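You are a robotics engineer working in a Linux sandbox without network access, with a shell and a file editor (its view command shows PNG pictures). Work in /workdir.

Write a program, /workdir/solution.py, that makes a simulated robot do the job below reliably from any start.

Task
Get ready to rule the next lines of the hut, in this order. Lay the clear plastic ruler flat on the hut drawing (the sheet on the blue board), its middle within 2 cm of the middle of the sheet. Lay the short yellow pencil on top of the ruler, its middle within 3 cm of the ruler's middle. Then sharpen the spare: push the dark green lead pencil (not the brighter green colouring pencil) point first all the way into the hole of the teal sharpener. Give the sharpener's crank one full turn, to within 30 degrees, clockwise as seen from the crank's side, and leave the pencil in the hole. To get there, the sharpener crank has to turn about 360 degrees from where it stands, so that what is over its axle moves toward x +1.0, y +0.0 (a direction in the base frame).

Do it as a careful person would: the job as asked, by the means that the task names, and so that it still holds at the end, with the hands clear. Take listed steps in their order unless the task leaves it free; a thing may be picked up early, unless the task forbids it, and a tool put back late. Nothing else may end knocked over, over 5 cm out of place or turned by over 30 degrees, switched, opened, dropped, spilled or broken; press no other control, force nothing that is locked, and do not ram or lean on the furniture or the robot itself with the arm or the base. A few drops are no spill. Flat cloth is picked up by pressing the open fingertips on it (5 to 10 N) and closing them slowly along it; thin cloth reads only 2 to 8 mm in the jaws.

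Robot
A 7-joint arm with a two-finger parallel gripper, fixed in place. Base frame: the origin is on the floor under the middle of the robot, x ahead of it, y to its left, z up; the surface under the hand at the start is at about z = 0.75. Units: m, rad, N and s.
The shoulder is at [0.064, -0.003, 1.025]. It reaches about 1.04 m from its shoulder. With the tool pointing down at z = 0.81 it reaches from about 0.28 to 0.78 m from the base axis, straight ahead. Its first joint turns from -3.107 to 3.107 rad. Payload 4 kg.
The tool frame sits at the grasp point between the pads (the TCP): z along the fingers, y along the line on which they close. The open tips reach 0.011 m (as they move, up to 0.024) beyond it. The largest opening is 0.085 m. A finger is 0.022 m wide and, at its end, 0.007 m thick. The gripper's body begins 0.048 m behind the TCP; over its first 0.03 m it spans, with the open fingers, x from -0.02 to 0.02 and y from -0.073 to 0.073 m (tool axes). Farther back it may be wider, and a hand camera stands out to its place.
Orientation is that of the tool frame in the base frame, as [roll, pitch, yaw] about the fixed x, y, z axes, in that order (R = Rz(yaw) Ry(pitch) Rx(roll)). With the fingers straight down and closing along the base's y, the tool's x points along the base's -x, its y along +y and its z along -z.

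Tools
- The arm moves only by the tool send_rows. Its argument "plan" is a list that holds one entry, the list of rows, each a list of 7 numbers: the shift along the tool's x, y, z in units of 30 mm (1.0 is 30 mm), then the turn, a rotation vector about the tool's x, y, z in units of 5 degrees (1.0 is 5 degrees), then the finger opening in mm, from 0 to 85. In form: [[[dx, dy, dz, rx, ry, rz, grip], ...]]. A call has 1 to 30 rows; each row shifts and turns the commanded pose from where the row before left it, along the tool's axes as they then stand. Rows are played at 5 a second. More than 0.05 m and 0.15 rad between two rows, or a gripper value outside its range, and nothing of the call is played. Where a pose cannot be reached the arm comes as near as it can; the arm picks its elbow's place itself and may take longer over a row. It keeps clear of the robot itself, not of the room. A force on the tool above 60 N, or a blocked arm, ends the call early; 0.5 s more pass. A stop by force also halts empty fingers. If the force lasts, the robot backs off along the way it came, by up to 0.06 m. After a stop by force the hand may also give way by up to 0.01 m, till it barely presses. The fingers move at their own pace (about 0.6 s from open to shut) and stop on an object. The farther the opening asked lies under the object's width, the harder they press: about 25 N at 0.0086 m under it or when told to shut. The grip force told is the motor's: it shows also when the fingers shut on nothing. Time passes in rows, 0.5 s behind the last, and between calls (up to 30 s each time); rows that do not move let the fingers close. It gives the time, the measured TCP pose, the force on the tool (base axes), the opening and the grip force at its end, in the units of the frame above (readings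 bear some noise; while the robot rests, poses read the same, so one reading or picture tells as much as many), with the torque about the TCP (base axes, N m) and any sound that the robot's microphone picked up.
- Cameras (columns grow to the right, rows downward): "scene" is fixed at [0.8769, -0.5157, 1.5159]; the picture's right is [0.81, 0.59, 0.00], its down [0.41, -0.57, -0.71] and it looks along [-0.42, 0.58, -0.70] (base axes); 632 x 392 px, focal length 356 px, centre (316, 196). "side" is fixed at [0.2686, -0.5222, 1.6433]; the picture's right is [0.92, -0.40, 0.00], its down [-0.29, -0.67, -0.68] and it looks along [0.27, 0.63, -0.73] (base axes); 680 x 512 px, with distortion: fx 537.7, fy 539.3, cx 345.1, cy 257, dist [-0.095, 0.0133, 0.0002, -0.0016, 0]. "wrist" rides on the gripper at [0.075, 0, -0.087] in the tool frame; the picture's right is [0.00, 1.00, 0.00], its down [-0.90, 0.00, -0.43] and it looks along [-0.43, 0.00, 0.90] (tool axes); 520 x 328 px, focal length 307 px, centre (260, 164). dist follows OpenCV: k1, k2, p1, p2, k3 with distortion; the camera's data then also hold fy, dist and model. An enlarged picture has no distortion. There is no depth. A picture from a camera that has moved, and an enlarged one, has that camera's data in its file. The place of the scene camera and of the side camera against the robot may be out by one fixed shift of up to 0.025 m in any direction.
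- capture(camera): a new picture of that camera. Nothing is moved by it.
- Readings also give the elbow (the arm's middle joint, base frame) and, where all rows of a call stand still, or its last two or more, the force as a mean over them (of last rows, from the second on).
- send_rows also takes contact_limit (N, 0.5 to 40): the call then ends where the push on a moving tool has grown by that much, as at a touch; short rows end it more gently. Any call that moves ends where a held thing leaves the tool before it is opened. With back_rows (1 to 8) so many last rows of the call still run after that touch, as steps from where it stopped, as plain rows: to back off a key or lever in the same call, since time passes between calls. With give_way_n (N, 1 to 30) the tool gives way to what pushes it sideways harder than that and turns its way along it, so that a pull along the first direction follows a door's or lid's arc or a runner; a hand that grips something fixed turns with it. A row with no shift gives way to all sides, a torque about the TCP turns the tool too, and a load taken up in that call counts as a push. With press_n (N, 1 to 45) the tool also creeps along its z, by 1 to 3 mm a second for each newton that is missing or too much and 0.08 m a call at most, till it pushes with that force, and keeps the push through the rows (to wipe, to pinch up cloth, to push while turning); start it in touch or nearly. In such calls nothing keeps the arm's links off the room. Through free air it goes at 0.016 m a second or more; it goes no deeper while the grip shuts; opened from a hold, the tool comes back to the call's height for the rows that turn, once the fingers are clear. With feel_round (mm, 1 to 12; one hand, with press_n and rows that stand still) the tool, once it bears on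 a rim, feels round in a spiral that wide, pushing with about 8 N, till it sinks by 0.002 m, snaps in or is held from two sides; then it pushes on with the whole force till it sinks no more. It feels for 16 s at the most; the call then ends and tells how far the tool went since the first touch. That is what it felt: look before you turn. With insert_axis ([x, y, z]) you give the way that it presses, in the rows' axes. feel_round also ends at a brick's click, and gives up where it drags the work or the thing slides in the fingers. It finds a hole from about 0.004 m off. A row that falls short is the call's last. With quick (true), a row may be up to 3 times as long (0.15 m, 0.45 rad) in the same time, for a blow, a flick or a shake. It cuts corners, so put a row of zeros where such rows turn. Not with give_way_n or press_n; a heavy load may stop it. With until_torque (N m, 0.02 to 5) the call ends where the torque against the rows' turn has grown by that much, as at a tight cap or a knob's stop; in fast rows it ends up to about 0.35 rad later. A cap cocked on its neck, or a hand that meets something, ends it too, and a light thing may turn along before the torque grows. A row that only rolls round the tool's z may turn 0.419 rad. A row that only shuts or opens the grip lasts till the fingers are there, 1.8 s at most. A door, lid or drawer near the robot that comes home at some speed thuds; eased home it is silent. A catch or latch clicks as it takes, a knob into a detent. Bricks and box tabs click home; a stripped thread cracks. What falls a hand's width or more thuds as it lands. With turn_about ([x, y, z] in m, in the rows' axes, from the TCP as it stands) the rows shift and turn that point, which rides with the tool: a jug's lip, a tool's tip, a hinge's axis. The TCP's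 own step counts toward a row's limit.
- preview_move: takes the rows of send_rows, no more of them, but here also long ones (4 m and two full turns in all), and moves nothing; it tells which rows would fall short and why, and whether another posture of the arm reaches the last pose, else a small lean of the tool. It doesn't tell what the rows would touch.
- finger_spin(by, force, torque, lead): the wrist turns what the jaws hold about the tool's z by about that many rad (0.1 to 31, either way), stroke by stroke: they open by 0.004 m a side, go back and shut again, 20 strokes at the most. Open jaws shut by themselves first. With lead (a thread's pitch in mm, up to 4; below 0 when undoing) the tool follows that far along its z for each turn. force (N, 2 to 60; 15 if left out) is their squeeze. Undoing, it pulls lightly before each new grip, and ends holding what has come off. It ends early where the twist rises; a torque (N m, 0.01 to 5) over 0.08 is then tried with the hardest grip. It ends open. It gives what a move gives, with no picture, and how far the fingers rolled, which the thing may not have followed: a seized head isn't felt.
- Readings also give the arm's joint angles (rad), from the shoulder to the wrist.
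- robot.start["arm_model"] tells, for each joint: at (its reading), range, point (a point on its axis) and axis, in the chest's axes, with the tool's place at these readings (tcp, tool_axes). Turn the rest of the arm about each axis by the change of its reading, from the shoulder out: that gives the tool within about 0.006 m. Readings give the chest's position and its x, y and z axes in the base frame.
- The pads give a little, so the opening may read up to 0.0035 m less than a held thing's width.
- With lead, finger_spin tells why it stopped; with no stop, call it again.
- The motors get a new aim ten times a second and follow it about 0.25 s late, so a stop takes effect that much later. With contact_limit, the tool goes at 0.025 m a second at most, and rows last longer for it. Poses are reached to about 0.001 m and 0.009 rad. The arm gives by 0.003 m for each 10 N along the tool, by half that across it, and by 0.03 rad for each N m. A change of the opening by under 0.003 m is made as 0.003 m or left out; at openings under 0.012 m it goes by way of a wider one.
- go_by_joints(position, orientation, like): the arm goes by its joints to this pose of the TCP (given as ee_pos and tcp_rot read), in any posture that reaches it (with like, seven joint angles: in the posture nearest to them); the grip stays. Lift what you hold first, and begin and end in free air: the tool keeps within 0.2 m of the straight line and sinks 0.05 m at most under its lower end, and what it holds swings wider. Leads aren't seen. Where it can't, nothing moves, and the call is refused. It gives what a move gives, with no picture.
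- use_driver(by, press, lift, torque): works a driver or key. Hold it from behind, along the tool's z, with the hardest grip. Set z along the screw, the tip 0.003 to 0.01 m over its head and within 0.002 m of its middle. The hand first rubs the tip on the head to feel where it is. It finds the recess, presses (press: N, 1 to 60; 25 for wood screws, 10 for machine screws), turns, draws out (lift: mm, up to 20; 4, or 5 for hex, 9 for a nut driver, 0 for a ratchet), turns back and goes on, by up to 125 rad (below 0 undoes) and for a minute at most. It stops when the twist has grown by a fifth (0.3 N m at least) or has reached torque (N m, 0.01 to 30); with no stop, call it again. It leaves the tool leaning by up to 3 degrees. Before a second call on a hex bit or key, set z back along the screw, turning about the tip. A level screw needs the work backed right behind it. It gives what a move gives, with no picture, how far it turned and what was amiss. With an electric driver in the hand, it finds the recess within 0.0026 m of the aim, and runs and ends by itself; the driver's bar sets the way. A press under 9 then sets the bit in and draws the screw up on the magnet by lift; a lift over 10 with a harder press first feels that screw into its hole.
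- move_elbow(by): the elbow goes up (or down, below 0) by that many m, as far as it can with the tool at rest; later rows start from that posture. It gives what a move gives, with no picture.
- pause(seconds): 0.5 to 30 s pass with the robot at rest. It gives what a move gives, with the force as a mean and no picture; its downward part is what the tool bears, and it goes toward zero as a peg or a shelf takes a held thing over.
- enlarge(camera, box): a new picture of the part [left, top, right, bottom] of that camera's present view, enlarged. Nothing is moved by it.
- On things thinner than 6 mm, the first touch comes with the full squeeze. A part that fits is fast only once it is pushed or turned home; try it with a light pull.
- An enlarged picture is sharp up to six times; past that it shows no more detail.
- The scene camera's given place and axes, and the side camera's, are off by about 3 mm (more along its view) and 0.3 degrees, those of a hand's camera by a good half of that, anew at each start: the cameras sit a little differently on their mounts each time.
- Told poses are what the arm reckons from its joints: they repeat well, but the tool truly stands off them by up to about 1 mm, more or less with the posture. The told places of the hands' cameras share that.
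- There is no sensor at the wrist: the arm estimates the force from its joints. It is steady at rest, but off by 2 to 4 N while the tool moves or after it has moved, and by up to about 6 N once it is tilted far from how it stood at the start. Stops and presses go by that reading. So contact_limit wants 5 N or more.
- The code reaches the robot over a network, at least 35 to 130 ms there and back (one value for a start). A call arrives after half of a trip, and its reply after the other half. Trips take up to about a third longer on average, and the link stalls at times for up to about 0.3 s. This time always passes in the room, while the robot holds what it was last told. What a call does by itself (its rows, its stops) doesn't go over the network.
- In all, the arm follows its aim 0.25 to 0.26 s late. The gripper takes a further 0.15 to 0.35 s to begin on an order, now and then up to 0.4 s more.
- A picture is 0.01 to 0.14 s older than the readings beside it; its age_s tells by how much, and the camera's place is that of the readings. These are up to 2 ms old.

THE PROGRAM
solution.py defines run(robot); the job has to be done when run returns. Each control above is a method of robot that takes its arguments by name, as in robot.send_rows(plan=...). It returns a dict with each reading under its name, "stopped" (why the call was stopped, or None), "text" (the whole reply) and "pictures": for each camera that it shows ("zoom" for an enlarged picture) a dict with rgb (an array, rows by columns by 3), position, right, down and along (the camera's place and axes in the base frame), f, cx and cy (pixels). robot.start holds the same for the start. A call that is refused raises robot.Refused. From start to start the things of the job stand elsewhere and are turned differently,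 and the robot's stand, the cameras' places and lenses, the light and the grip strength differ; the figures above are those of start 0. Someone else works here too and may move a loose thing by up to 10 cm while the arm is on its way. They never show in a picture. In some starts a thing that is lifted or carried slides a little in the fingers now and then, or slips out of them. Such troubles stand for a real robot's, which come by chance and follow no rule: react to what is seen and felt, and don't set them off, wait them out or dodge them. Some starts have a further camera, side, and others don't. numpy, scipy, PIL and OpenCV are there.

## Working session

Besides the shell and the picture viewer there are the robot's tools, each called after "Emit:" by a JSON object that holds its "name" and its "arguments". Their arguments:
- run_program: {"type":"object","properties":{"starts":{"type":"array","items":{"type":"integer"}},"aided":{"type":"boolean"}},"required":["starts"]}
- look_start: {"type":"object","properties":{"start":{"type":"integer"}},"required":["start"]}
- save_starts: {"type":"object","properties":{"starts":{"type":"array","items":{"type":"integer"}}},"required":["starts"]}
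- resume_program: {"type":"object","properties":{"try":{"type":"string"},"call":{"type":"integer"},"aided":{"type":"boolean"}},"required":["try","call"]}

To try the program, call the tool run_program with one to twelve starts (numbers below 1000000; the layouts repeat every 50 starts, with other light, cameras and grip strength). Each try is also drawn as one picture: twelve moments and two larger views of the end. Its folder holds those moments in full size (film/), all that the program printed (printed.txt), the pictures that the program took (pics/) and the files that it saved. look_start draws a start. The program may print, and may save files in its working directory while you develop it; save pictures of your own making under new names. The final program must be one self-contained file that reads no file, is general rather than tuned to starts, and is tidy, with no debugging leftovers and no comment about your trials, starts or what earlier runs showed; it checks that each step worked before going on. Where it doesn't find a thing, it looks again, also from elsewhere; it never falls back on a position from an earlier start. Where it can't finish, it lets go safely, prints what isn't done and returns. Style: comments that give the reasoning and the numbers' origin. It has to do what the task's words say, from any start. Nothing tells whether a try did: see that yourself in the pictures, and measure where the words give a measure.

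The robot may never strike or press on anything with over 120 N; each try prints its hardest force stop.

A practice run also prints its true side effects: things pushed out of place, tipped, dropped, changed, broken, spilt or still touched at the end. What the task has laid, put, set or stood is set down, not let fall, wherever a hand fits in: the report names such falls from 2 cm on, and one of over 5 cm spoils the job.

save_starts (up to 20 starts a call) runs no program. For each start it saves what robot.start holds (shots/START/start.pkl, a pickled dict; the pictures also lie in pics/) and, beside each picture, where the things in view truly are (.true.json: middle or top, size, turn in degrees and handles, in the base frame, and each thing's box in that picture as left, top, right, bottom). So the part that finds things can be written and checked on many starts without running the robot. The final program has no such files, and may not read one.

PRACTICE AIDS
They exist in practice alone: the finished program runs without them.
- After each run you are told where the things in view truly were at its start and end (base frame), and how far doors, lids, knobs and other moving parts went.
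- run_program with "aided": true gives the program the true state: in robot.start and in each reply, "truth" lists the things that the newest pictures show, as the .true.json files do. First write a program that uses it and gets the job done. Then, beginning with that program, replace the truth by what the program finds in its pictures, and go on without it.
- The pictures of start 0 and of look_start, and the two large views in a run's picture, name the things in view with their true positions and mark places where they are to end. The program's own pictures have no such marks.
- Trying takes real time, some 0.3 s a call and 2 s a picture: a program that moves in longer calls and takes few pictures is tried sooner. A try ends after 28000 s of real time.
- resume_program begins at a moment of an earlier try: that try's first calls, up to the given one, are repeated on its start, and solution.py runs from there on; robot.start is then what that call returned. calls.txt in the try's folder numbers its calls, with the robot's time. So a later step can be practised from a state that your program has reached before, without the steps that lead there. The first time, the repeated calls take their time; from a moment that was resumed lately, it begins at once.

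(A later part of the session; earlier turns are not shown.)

```bash
cd /workdir && ls && cat dev/lib.py && cat dev/e9.py
```

```text
dev
grid.py
last.sh
lg.sh
mont.py
pics
pin.py
runs
shots
solution.py
start0
summ.py
import numpy as np, cv2, pickle
from scipy.spatial.transform import Rotation as Rot
np.set_printoptions(precision=4,suppress=True,linewidth=160)
UP=np.array([0,0,1.]); rad=np.radians
SH=np.array([0.06,0,1.025]); L=0.3095
def unit(v):
    v=np.asarray(v,float); return v/np.linalg.norm(v)
def dirn(a): return np.array([np.cos(a),np.sin(a),0.])
def wrap(a): return (a+np.pi)%(2*np.pi)-np.pi
def rot(h,t):
    return Rot.from_euler('z',h).as_matrix()@Rot.from_euler('y',-t).as_matrix()@np.diag([1.,-1,-1])
def azim(p): return np.arctan2(p[1]-SH[1],p[0]-SH[0])
class Arm:
    def __init__(s,robot):
        s.r=robot; s.take(robot.start); s.grip=min(85,s.w*1000); s.sync()
    def sync(s):
        s.cp,s.cR=s.p.copy(),s.R.copy()
        y=s.R[:,1]; h=np.arctan2(y[0],-y[1]); ref=s.q[6]+azim(s.p-L*s.R[:,2])
        s.h=ref+wrap(h-ref); s.t=np.arctan2(s.R[:,2]@dirn(s.h),-s.R[2,2])
    def take(s,o):
        s.o=o; s.p=np.array(o['ee_pos'],float); s.R=Rot.from_euler('xyz',o['tcp_rot']).as_matrix(); s.F=np.array(o['contact_force']); s.q=np.array(o['joint angles']); s.w=o['width']
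        return o
    def rows(s,poses):
        p,R=s.cp,s.cR; out=[]
        for (p2,h,t,g) in poses:
            R2=rot(h,t)
            out.append([*map(float,R.T@(p2-p)/0.03),*map(float,Rot.from_matrix(R.T@R2).as_rotvec()/np.radians(5)),float(g)]); p,R=p2,R2
        return out
    def line(s,p,h=None,t=None,grip=None,step=0.04,turn=0.13,arc=False):
        p=np.array(p,float); t=s.t if t is None else t
        if h is None: h=s.h
        else:
            ref=azim(p-L*rot(h,t)[:,2]); h=ref+wrap(h-ref)
        g=s.grip if grip is None else grip
        k=np.linspace(0,1,201); H=s.h+(h-s.h)*k; T=s.t+(t-s.t)*k; P=s.cp+np.outer(k,p-s.cp)
        if arc:
            lean=L*np.sin(T)[:,None]*np.stack([np.cos(H),np.sin(H),0*H],1); W=P-lean-SH
            r=np.hypot(W[[0,-1],0],W[[0,-1],1]); a=np.arctan2(W[[0,-1],1],W[[0,-1],0])
            r=r[0]+(r[1]-r[0])*k; a=a[0]+(a[1]-a[0])*k
            P[:,0]=SH[0]+r*np.cos(a)+lean[:,0]; P[:,1]=SH[1]+r*np.sin(a)+lean[:,1]
        d=np.linalg.norm(np.diff(P,axis=0),axis=1).max()*200
        n=max(1,int(np.ceil(max(d/step,np.hypot(h-s.h,t-s.t)/turn))))
        return [(np.array([np.interp(i/n,k,P[:,j]) for j in range(3)]),s.h+(h-s.h)*i/n,s.t+(t-s.t)*i/n,g) for i in range(1,n+1)]
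    def fly(s,p,h,t,grip=None,tag=''):
        o=s.play(s.line(p,h,t,grip,arc=True),tag)
        if np.linalg.norm(s.p-p)>0.003:
            s.sync(); o=s.go(p,h,t,tag=tag+'!again')
        return o
    def settle(s,p,tol=0.0005):
        for i in range(3):
            if np.linalg.norm(s.p-p)<tol: break
            s.cp=s.p.copy(); s.go(p,tag='settle')
    def touch(s,z,expect):
        p=s.cp.copy()
        for i in range(4):
            s.go([p[0],p[1],z],step=0.0015,contact_limit=5,tag='touch')
            if s.p[2]<expect+0.0008: break
    def play(s,poses,tag='',**kw):
        for i in range(0,len(poses),30):
            part=poses[i:i+30]
            o=s.take(s.r.send_rows(plan=[s.rows(part)],**kw))
            s.cp,s.h,s.t,s.grip=part[-1]; s.cR=rot(s.h,s.t)
            log(tag,'t',o['time_s'],'p',s.p,'err',((s.p-s.cp)*1000).round(1),'rot',np.degrees(Rot.from_matrix(s.R@s.cR.T).as_rotvec()).round(1),'F',s.F,'w',s.w,o['finger_force'],'q',s.q.round(2),'stop',(o['stopped'] or '')[:70],[ (k,o[k]) for k in o if k not in KN])
            s.watch(o)
            if o['stopped'] or any('reach' in k for k in o):
                s.sync(); break
        return o
    def go(s,p,h=None,t=None,grip=None,step=0.04,turn=0.13,tag='',**kw):
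        return s.play(s.line(p,h,t,grip,step,turn),tag,**kw)
    seen={}
    def watch(s,o):
        for n in ('clear ruler','short yellow','green soft','drawing of'):
            t=truth(o,n)
            if t:
                v=(t['centre'],t.get('yaw'),t.get('tilt'))
                if s.seen.get(n,v)!=v: log('     >>',n,v,'in tool',(s.R.T@(np.array(t['centre'])-s.p)*1000).round(0))
                s.seen[n]=v
    def setgrip(s,g,tag='',n=1,**kw):
        return s.play([(s.cp,s.h,s.t,g)]*n,tag,**kw)
    def cap(s,cam='wrist',name=None):
        o=s.r.capture(camera=cam); pic=o['pictures'][cam]; s.last=o
        if name: s.save(pic,name)
        return pic
    def zoom(s,cam,box,name=None):
        o=s.r.enlarge(camera=cam,box=[int(b) for b in box]); pic=o['pictures']['zoom']; s.last=o
        if name: s.save(pic,name)
        return pic
    def zat(s,cam,P,half,name):
        pic=s.r.start['pictures'][cam] if cam!='wrist' else s.cap()
        u,v=project(pic,P); return s.zoom(cam,[u-half*1.5,v-half,u+half*1.5,v+half],name)
    def save(s,pic,name):
        pic=dict(pic); pic['ee']=(s.p.copy(),s.R.copy()); pic['w']=s.w; pic['truth']=s.last.get('truth')
        pickle.dump(pic,open(name+'.pkl','wb')); cv2.imwrite(name+'.png',pic['rgb'][:,:,::-1])
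KN=['stopped', 'text', 'time_s', 'ee_pos', 'tcp_rot', 'contact_force', 'ft_torque', 'width', 'finger_force', 'joint angles', 'elbow', "joints allow a turn about the tool's z of", 'chest position', 'chest axes', 'truth', 'pictures']
def project(pic,P):
    d=np.asarray(P,float)-pic['position']; z=d@pic['along']
    return np.stack([pic['cx']+pic['f']*(d@pic['right'])/z,pic['cy']+pic.get('fy',pic['f'])*(d@pic['down'])/z],-1)
CAM=np.array([0.075,0,-0.087]); LOOK=unit([-0.43,0,0.9033])
def view(target,h,t,dist):
    R=rot(h,t); return np.array(target)-R@LOOK*dist-R@CAM
def truth(o,name):
    for x in o['truth']:
        if name in x['name']: return x

def log(*a):
    with open('log.txt','a') as f: print(*a,file=f)
def tipdrop(w,t):
    return np.interp(w,[0,8,16,28,40,60,85],[24,24,23.8,23.3,21.9,18.6,10.7])/1000*np.cos(t)+0.0115*abs(np.sin(t))
def tiplen(w): return np.interp(w,[0,8,16,28,40,60,85],[24,24,23.8,23.3,21.9,18.6,10.7])/1000
def tr(a,*names):
    for cam in ('scene',):
        a.cap(cam)
    for n in names: log('   TRUTH',truth(a.last,n))
def corner(t,w):
    return tiplen(w)*np.sin(t)-0.011*np.cos(t)*np.sign(t)

def margin(p,h,t):
    W=np.array(p)-L*rot(h,t)[:,2]; d=np.linalg.norm(W-SH)
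    return min(d-0.255,0.724-d,(2.95-abs(wrap(h-azim(W))))*0.1)
def tcp_for(c,h,t,w,z):
    g=np.array(c)-dirn(h)*corner(t,w); g[2]=z+tipdrop(w,t); return g
def camat(c,h,t): return np.array(c)-rot(h,t)@CAM
def run(robot):
    a=Arm(robot)
    T={n:truth(robot.start,n) for n in ['ruler','yellow','green soft','hole','crank','pad']}
    H=np.array(T['hole']['top']); ax=unit(T['crank']['axis']); hn=np.arctan2(ax[1],ax[0]); dx=dirn(hn-np.pi/2)
    S=np.array(T['pad']['top'])-0.005*dx+0.002*ax; D=H+0.049*ax; P=np.array(T['crank']['pivot'])
    def now(n):
        t=truth(a.o,n) or T[n]; T[n]=t; return np.array(t['centre']),rad(t['yaw'])
    def Z(name,box=(0,0,520,328)): a.zoom('wrist',box,name)
    # survey
    for i,y in enumerate((0.2,0.0,-0.2,-0.4,-0.6)):
        c=S-0.25*dx+y*ax; c[2]=1.19
        a.fly(camat(c,hn,rad(16)),hn,rad(16),grip=85,tag='survey'); Z(f'sv{i}',(92,0,428,212))
    C=(D+P)/2
    a.fly(camat(C+[0,0,0.26],azim(C),rad(16)),azim(C),rad(16),tag='top'); Z('sh0',(92,0,428,212))
    for i,(tg,h,t) in enumerate(((D,hn-0.6,-22),(D,hn+0.6,-22),(P,hn+np.pi,-15))):
        p=view(tg,h,rad(t),0.2); a.fly(p,h,rad(t),tag='shv'); Z(f'sh{i+1}',(130,75,390,239))
    a.go(a.cp+[0,0,0.05],tag='up')
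    h=azim(S); c=S-0.22*dirn(h); c[2]=1.1
    a.fly(camat(c,h,rad(42)),h,rad(42),tag='sheetview'); Z('sheet0')
    # ruler
    c,y=now('ruler'); t=rad(8)
    h=max((y,y+np.pi),key=lambda h:min(margin(tcp_for(c,h,t,28,0.75),h,t),0.02)-0.001*abs(wrap(h-azim(c))))
    held=False
    for k in range(5):
        c,y=now('ruler'); h=y+np.pi*round((h-y)/np.pi); g=tcp_for(c,h,t,28,0.75)
        a.fly(g+[0,0,0.065],h,t,grip=85,tag='rlook'); Z(f'ru{k}a')
        if np.linalg.norm(now('ruler')[0]-c)>0.003: continue
        a.go(g+[0,0,0.008],grip=50,step=0.02,tag='rlow'); Z(f'ru{k}b')
        if np.linalg.norm(now('ruler')[0]-c)>0.003: a.go(a.cp+[0,0,0.06]); continue
        a.setgrip(35); a.touch(g[2]-0.005,g[2]); a.setgrip(29.6,'pre'); a.go(a.cp-[0,0,0.0007],tag='press'); a.setgrip(26.4,'PINCH')
        a.go(a.cp+[0,0,0.012],step=0.003,tag='lift')
        if now('ruler')[0][2]>0.755: held=True; Z('ru_held'); break
        a.go(a.cp+[0,0,0.03],grip=40)
    if not held: return
    hs=azim(S); ts=next(rad(x) for x in range(8,40) if margin(tcp_for(S,hs,rad(x),28,0.763),hs,rad(x))>0)
    gs=tcp_for(S,hs,ts,28,0.763); up=0.012+0.079*np.sin(ts-t)
    a.go([a.cp[0],a.cp[1],g[2]+0.028],step=0.008,tag='lift2')
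    mid=gs.copy(); mid[2]=a.cp[2]
    while margin(mid,hs,t)<0: mid-=0.01*dirn(hs)
    a.go(mid,hs,t,step=0.025,turn=0.1,tag='carry'); a.go(gs+[0,0,up],hs,ts,step=0.015,turn=0.05,tag='carry2'); Z('ru_over')
    a.go(gs+[0,0,0.004],step=0.003,tag='lower'); a.touch(gs[2]-0.004,gs[2]); a.go([*a.cp[:2],a.p[2]+0.0015],tag='ease'); a.setgrip(34,'open'); a.go(a.cp+[0,0,0.01],step=0.005,tag='up'); a.go(a.cp+[0,0,0.06],grip=85,step=0.03,tag='up'); Z('ru_laid')
    # yellow
    for k in range(4):
        c,y=now('yellow'); Rc,Ry=now('ruler'); hs=Ry+np.pi*round((hs-Ry)/np.pi)
        t,h=next((rad(x),h) for x in range(0,45) for h in sorted((y,y+np.pi),key=lambda h:abs(wrap(h-azim(c)))) if margin(tcp_for(c,h,rad(x),8,0.75),h,rad(x))>0 and margin(tcp_for(Rc,hs,rad(x),8,0.78),hs,rad(x))>0)
        g=tcp_for(c,h,t,8,0.75)
        a.fly(g+[0,0,0.065],h,t,grip=85,tag='ylook'); Z(f'ye{k}a')
        if np.linalg.norm(now('yellow')[0]-c)>0.003: continue
        a.go(g+[0,0,0.008],grip=40,step=0.02,tag='ylow'); Z(f'ye{k}b')
        if np.linalg.norm(now('yellow')[0]-c)>0.003: a.go(a.cp+[0,0,0.06]); continue
        a.setgrip(20); a.touch(g[2]-0.005,g[2]); a.go(a.cp+[0,0,0.001]); a.setgrip(0,'close'); break
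    a.go(a.cp+[0,0,0.028],step=0.008,tag='lift'); Z('ye_held')
    gs=tcp_for(Rc,hs,t,8,0.766); a.go([gs[0],gs[1],a.cp[2]],hs,t,step=0.025,turn=0.1,tag='carry'); Z('ye_over')
    a.touch(gs[2]-0.004,gs[2]+0.001); a.go([*a.cp[:2],a.p[2]+0.0005],tag='ease'); a.setgrip(15,'open'); a.go(a.cp+[0,0,0.012],step=0.005,tag='up'); a.go(a.cp+[0,0,0.06],grip=85,step=0.03,tag='up'); Z('ye_laid')
    # green
    for k in range(4):
        c,h=now('green soft')
        t=next(rad(x) for x in (0,6,-6,12,-12,18,-18,24,0) if margin(tcp_for(c,h,rad(x),8,0.75),h,rad(x))>0 or x==24)
        g=tcp_for(c,h,t,8,0.75)
        a.fly(g+[0,0,0.075],h,t,grip=85,tag='glook'); Z(f'gr{k}a')
        if np.linalg.norm(now('green soft')[0]-c)>0.003: continue
        a.go(g+[0,0,0.008],grip=40,step=0.02,tag='glow'); Z(f'gr{k}b')
        if np.linalg.norm(now('green soft')[0]-c)>0.003: a.go(a.cp+[0,0,0.06]); continue
        a.setgrip(20); a.touch(g[2]-0.005,g[2]); a.go(a.cp+[0,0,0.001]); a.setgrip(0,'close'); break
    Z('gr_grip',(100,0,420,202)); off=a.p-np.array([c[0],c[1],0.7535]); off=np.array([off@dirn(h),off[2]])
    a.go(a.cp+[0,0,0.028],step=0.008,tag='lift'); Z('gr_held',(100,0,420,202))
    hi=hn+np.pi; pre=D+ax*(0.075+0.012)-ax*off[0]+UP*off[1]
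    a.go([*(pre+0.02*ax)[:2],a.cp[2]],hi,t,step=0.025,turn=0.1,tag='carry'); a.go(pre+0.02*ax,step=0.02,tag='rise'); a.go(pre,step=0.01,tag='pre'); a.settle(pre); Z('gr_pre',(100,0,420,202))
    a.go(pre-ax*0.074,step=0.003,contact_limit=8,tag='INSERT'); Z('gr_in',(100,0,420,202))
    a.setgrip(16,'open'); a.go(a.cp+[0,0,0.03],step=0.01,tag='up'); a.go(a.cp+[0,0,0.06],grip=85,step=0.03,tag='up'); Z('gr_left')
    k=np.array(T['crank']['handles'][0]); r=0.035; C=k+[0,0,r]-0.002*ax; side=np.cross(ax,UP)
    a.fly(C+[0,0,0.11],hi,0,grip=30,tag='overk'); a.go(C+[0,0,0.012-r],step=0.015,tag='downk'); a.setgrip(10,'close')
    for i in range(4):
        a.play([(C+[0,0,0.012]-r*(np.cos(x)*UP+np.sin(x)*side),a.h,0,10) for x in rad(np.arange(1,13)*7.5+90*i)],f'turn{i}')
    a.setgrip(30,'open'); a.go(a.cp+[0,0,0.12],step=0.02,grip=30,tag='up')
    a.fly(view(P,hi,rad(-15),0.2),hi,rad(-15),grip=85,tag='shv'); Z('sh_end',(130,75,390,239))
```

```bash
cd /workdir && ls runs | tail -30 && ls runs/014_start5 | head -100 && cat lg.sh grid.py mont.py summ.py; nproc; free -g
```

```text
004_start0
005_start0
006_start0
007_start0
008_start0
009_start4
010_start4
011_start2
012_start0
013_start24
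014_start1
014_start12
014_start19
014_start29
014_start37
014_start44
014_start46
014_start5
014_start6
014_start9
calls.txt
film
film.png
gr0a.pkl
gr0a.png
gr0b.pkl
gr0b.png
gr_grip.pkl
gr_grip.png
gr_held.pkl
gr_held.png
gr_in.pkl
gr_in.png
gr_left.pkl
gr_left.png
gr_pre.pkl
gr_pre.png
log.txt
pics
printed.txt
ru0a.pkl
ru0a.png
ru0b.pkl
ru0b.png
ru_held.pkl
ru_held.png
ru_laid.pkl
ru_laid.png
ru_over.pkl
ru_over.png
sh0.pkl
sh0.png
sh1.pkl
sh1.png
sh2.pkl
sh2.png
sh3.pkl
sh3.png
sh_end.pkl
sh_end.png
sheet0.pkl
sheet0.png
solution.py
sv0.pkl
sv0.png
sv1.pkl
sv1.png
sv2.pkl
sv2.png
sv3.pkl
sv3.png
sv4.pkl
sv4.png
ye0a.pkl
ye0a.png
ye0b.pkl
ye0b.png
ye_held.pkl
ye_held.png
ye_laid.pkl
ye_laid.png
ye_over.pkl
ye_over.png
#!/bin/bash
sed -E "s/ q \[[^]]*\]//; s/rot \[[^]]*\]//; s/stop  \[\]//; s/\[\('mean force.*//; s/stopped in row ([0-9]+): (.{25}).*/S\1 \2/; s/ +/ /g" $1/log.txt | cut -c1-150
import sys,cv2,numpy as np
cols=int(sys.argv[1]); sc=float(sys.argv[2]); fs=sys.argv[3:]
ims=[]
for f in fs:
    im=cv2.imread(f)
    if sc!=1: im=cv2.resize(im,None,fx=sc,fy=sc,interpolation=cv2.INTER_CUBIC if sc>1 else cv2.INTER_AREA)
    cv2.putText(im,'/'.join(f.split('/')[-2:])[-30:],(5,15),0,0.45,(0,255,255),1); ims.append(im)
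h=max(i.shape[0] for i in ims);w=max(i.shape[1] for i in ims)
rows=(len(ims)+cols-1)//cols
M=np.zeros((rows*h,cols*w,3),np.uint8)
for k,i in enumerate(ims): M[k//cols*h:k//cols*h+i.shape[0],k%cols*w:k%cols*w+i.shape[1]]=i
cv2.imwrite('/tmp/m.png',M); print(M.shape)
import sys,pickle,cv2,numpy as np
cam=sys.argv[1]; ss=[int(x) for x in sys.argv[2].split(',')]; cols=int(sys.argv[3]) if len(sys.argv)>3 else 3
ims=[]
for s in ss:
    d=pickle.load(open(f'shots/{s}/start.pkl','rb'))
    if cam not in d['pictures']: continue
    im=d['pictures'][cam]['rgb'][:,:,::-1].copy()
    cv2.putText(im,str(s),(5,25),0,0.8,(0,255,255),2); ims.append(im)
h=max(i.shape[0] for i in ims);w=max(i.shape[1] for i in ims)
rows=(len(ims)+cols-1)//cols
M=np.zeros((rows*h,cols*w,3),np.uint8)
for k,i in enumerate(ims): M[k//cols*h:k//cols*h+i.shape[0],k%cols*w:k%cols*w+i.shape[1]]=i
cv2.imwrite('/tmp/m.png',M)
import json,pickle,glob,os
for s in sorted(int(x) for x in os.listdir('shots')):
    d=pickle.load(open(f'shots/{s}/start.pkl','rb'))
    th={}
    for f in glob.glob(f'shots/{s}/pics/*.true.json'):
        for t in json.load(open(f))['things']: th.setdefault(t['name'],t)
    o=f"{s:2d} {len(d['pictures'])} ee{d['ee_pos']} "
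    for n,t in th.items():
        if 'crank' in n: o+=f"| piv{t['pivot']} h{t['handles'][0]} ax{t['axis']} {t['now']}"
        else: o+=f"| {n[:8]} {t.get('centre',t.get('top'))} {t.get('yaw')} "
    print(o)
2
               total        used        free      shared  buff/cache   available
Mem:               3           0           3           0           0           3
Swap:              0           0           0
```

```bash
cd /workdir && python3 grid.py 3 1 runs/014_start5/{sv0,sv1,sv2,sv3,sv4,sh0,sh1,sh2,sh3,sheet0,ru0a,ru0b}.png
```

```text
(1312, 1560, 3)
```

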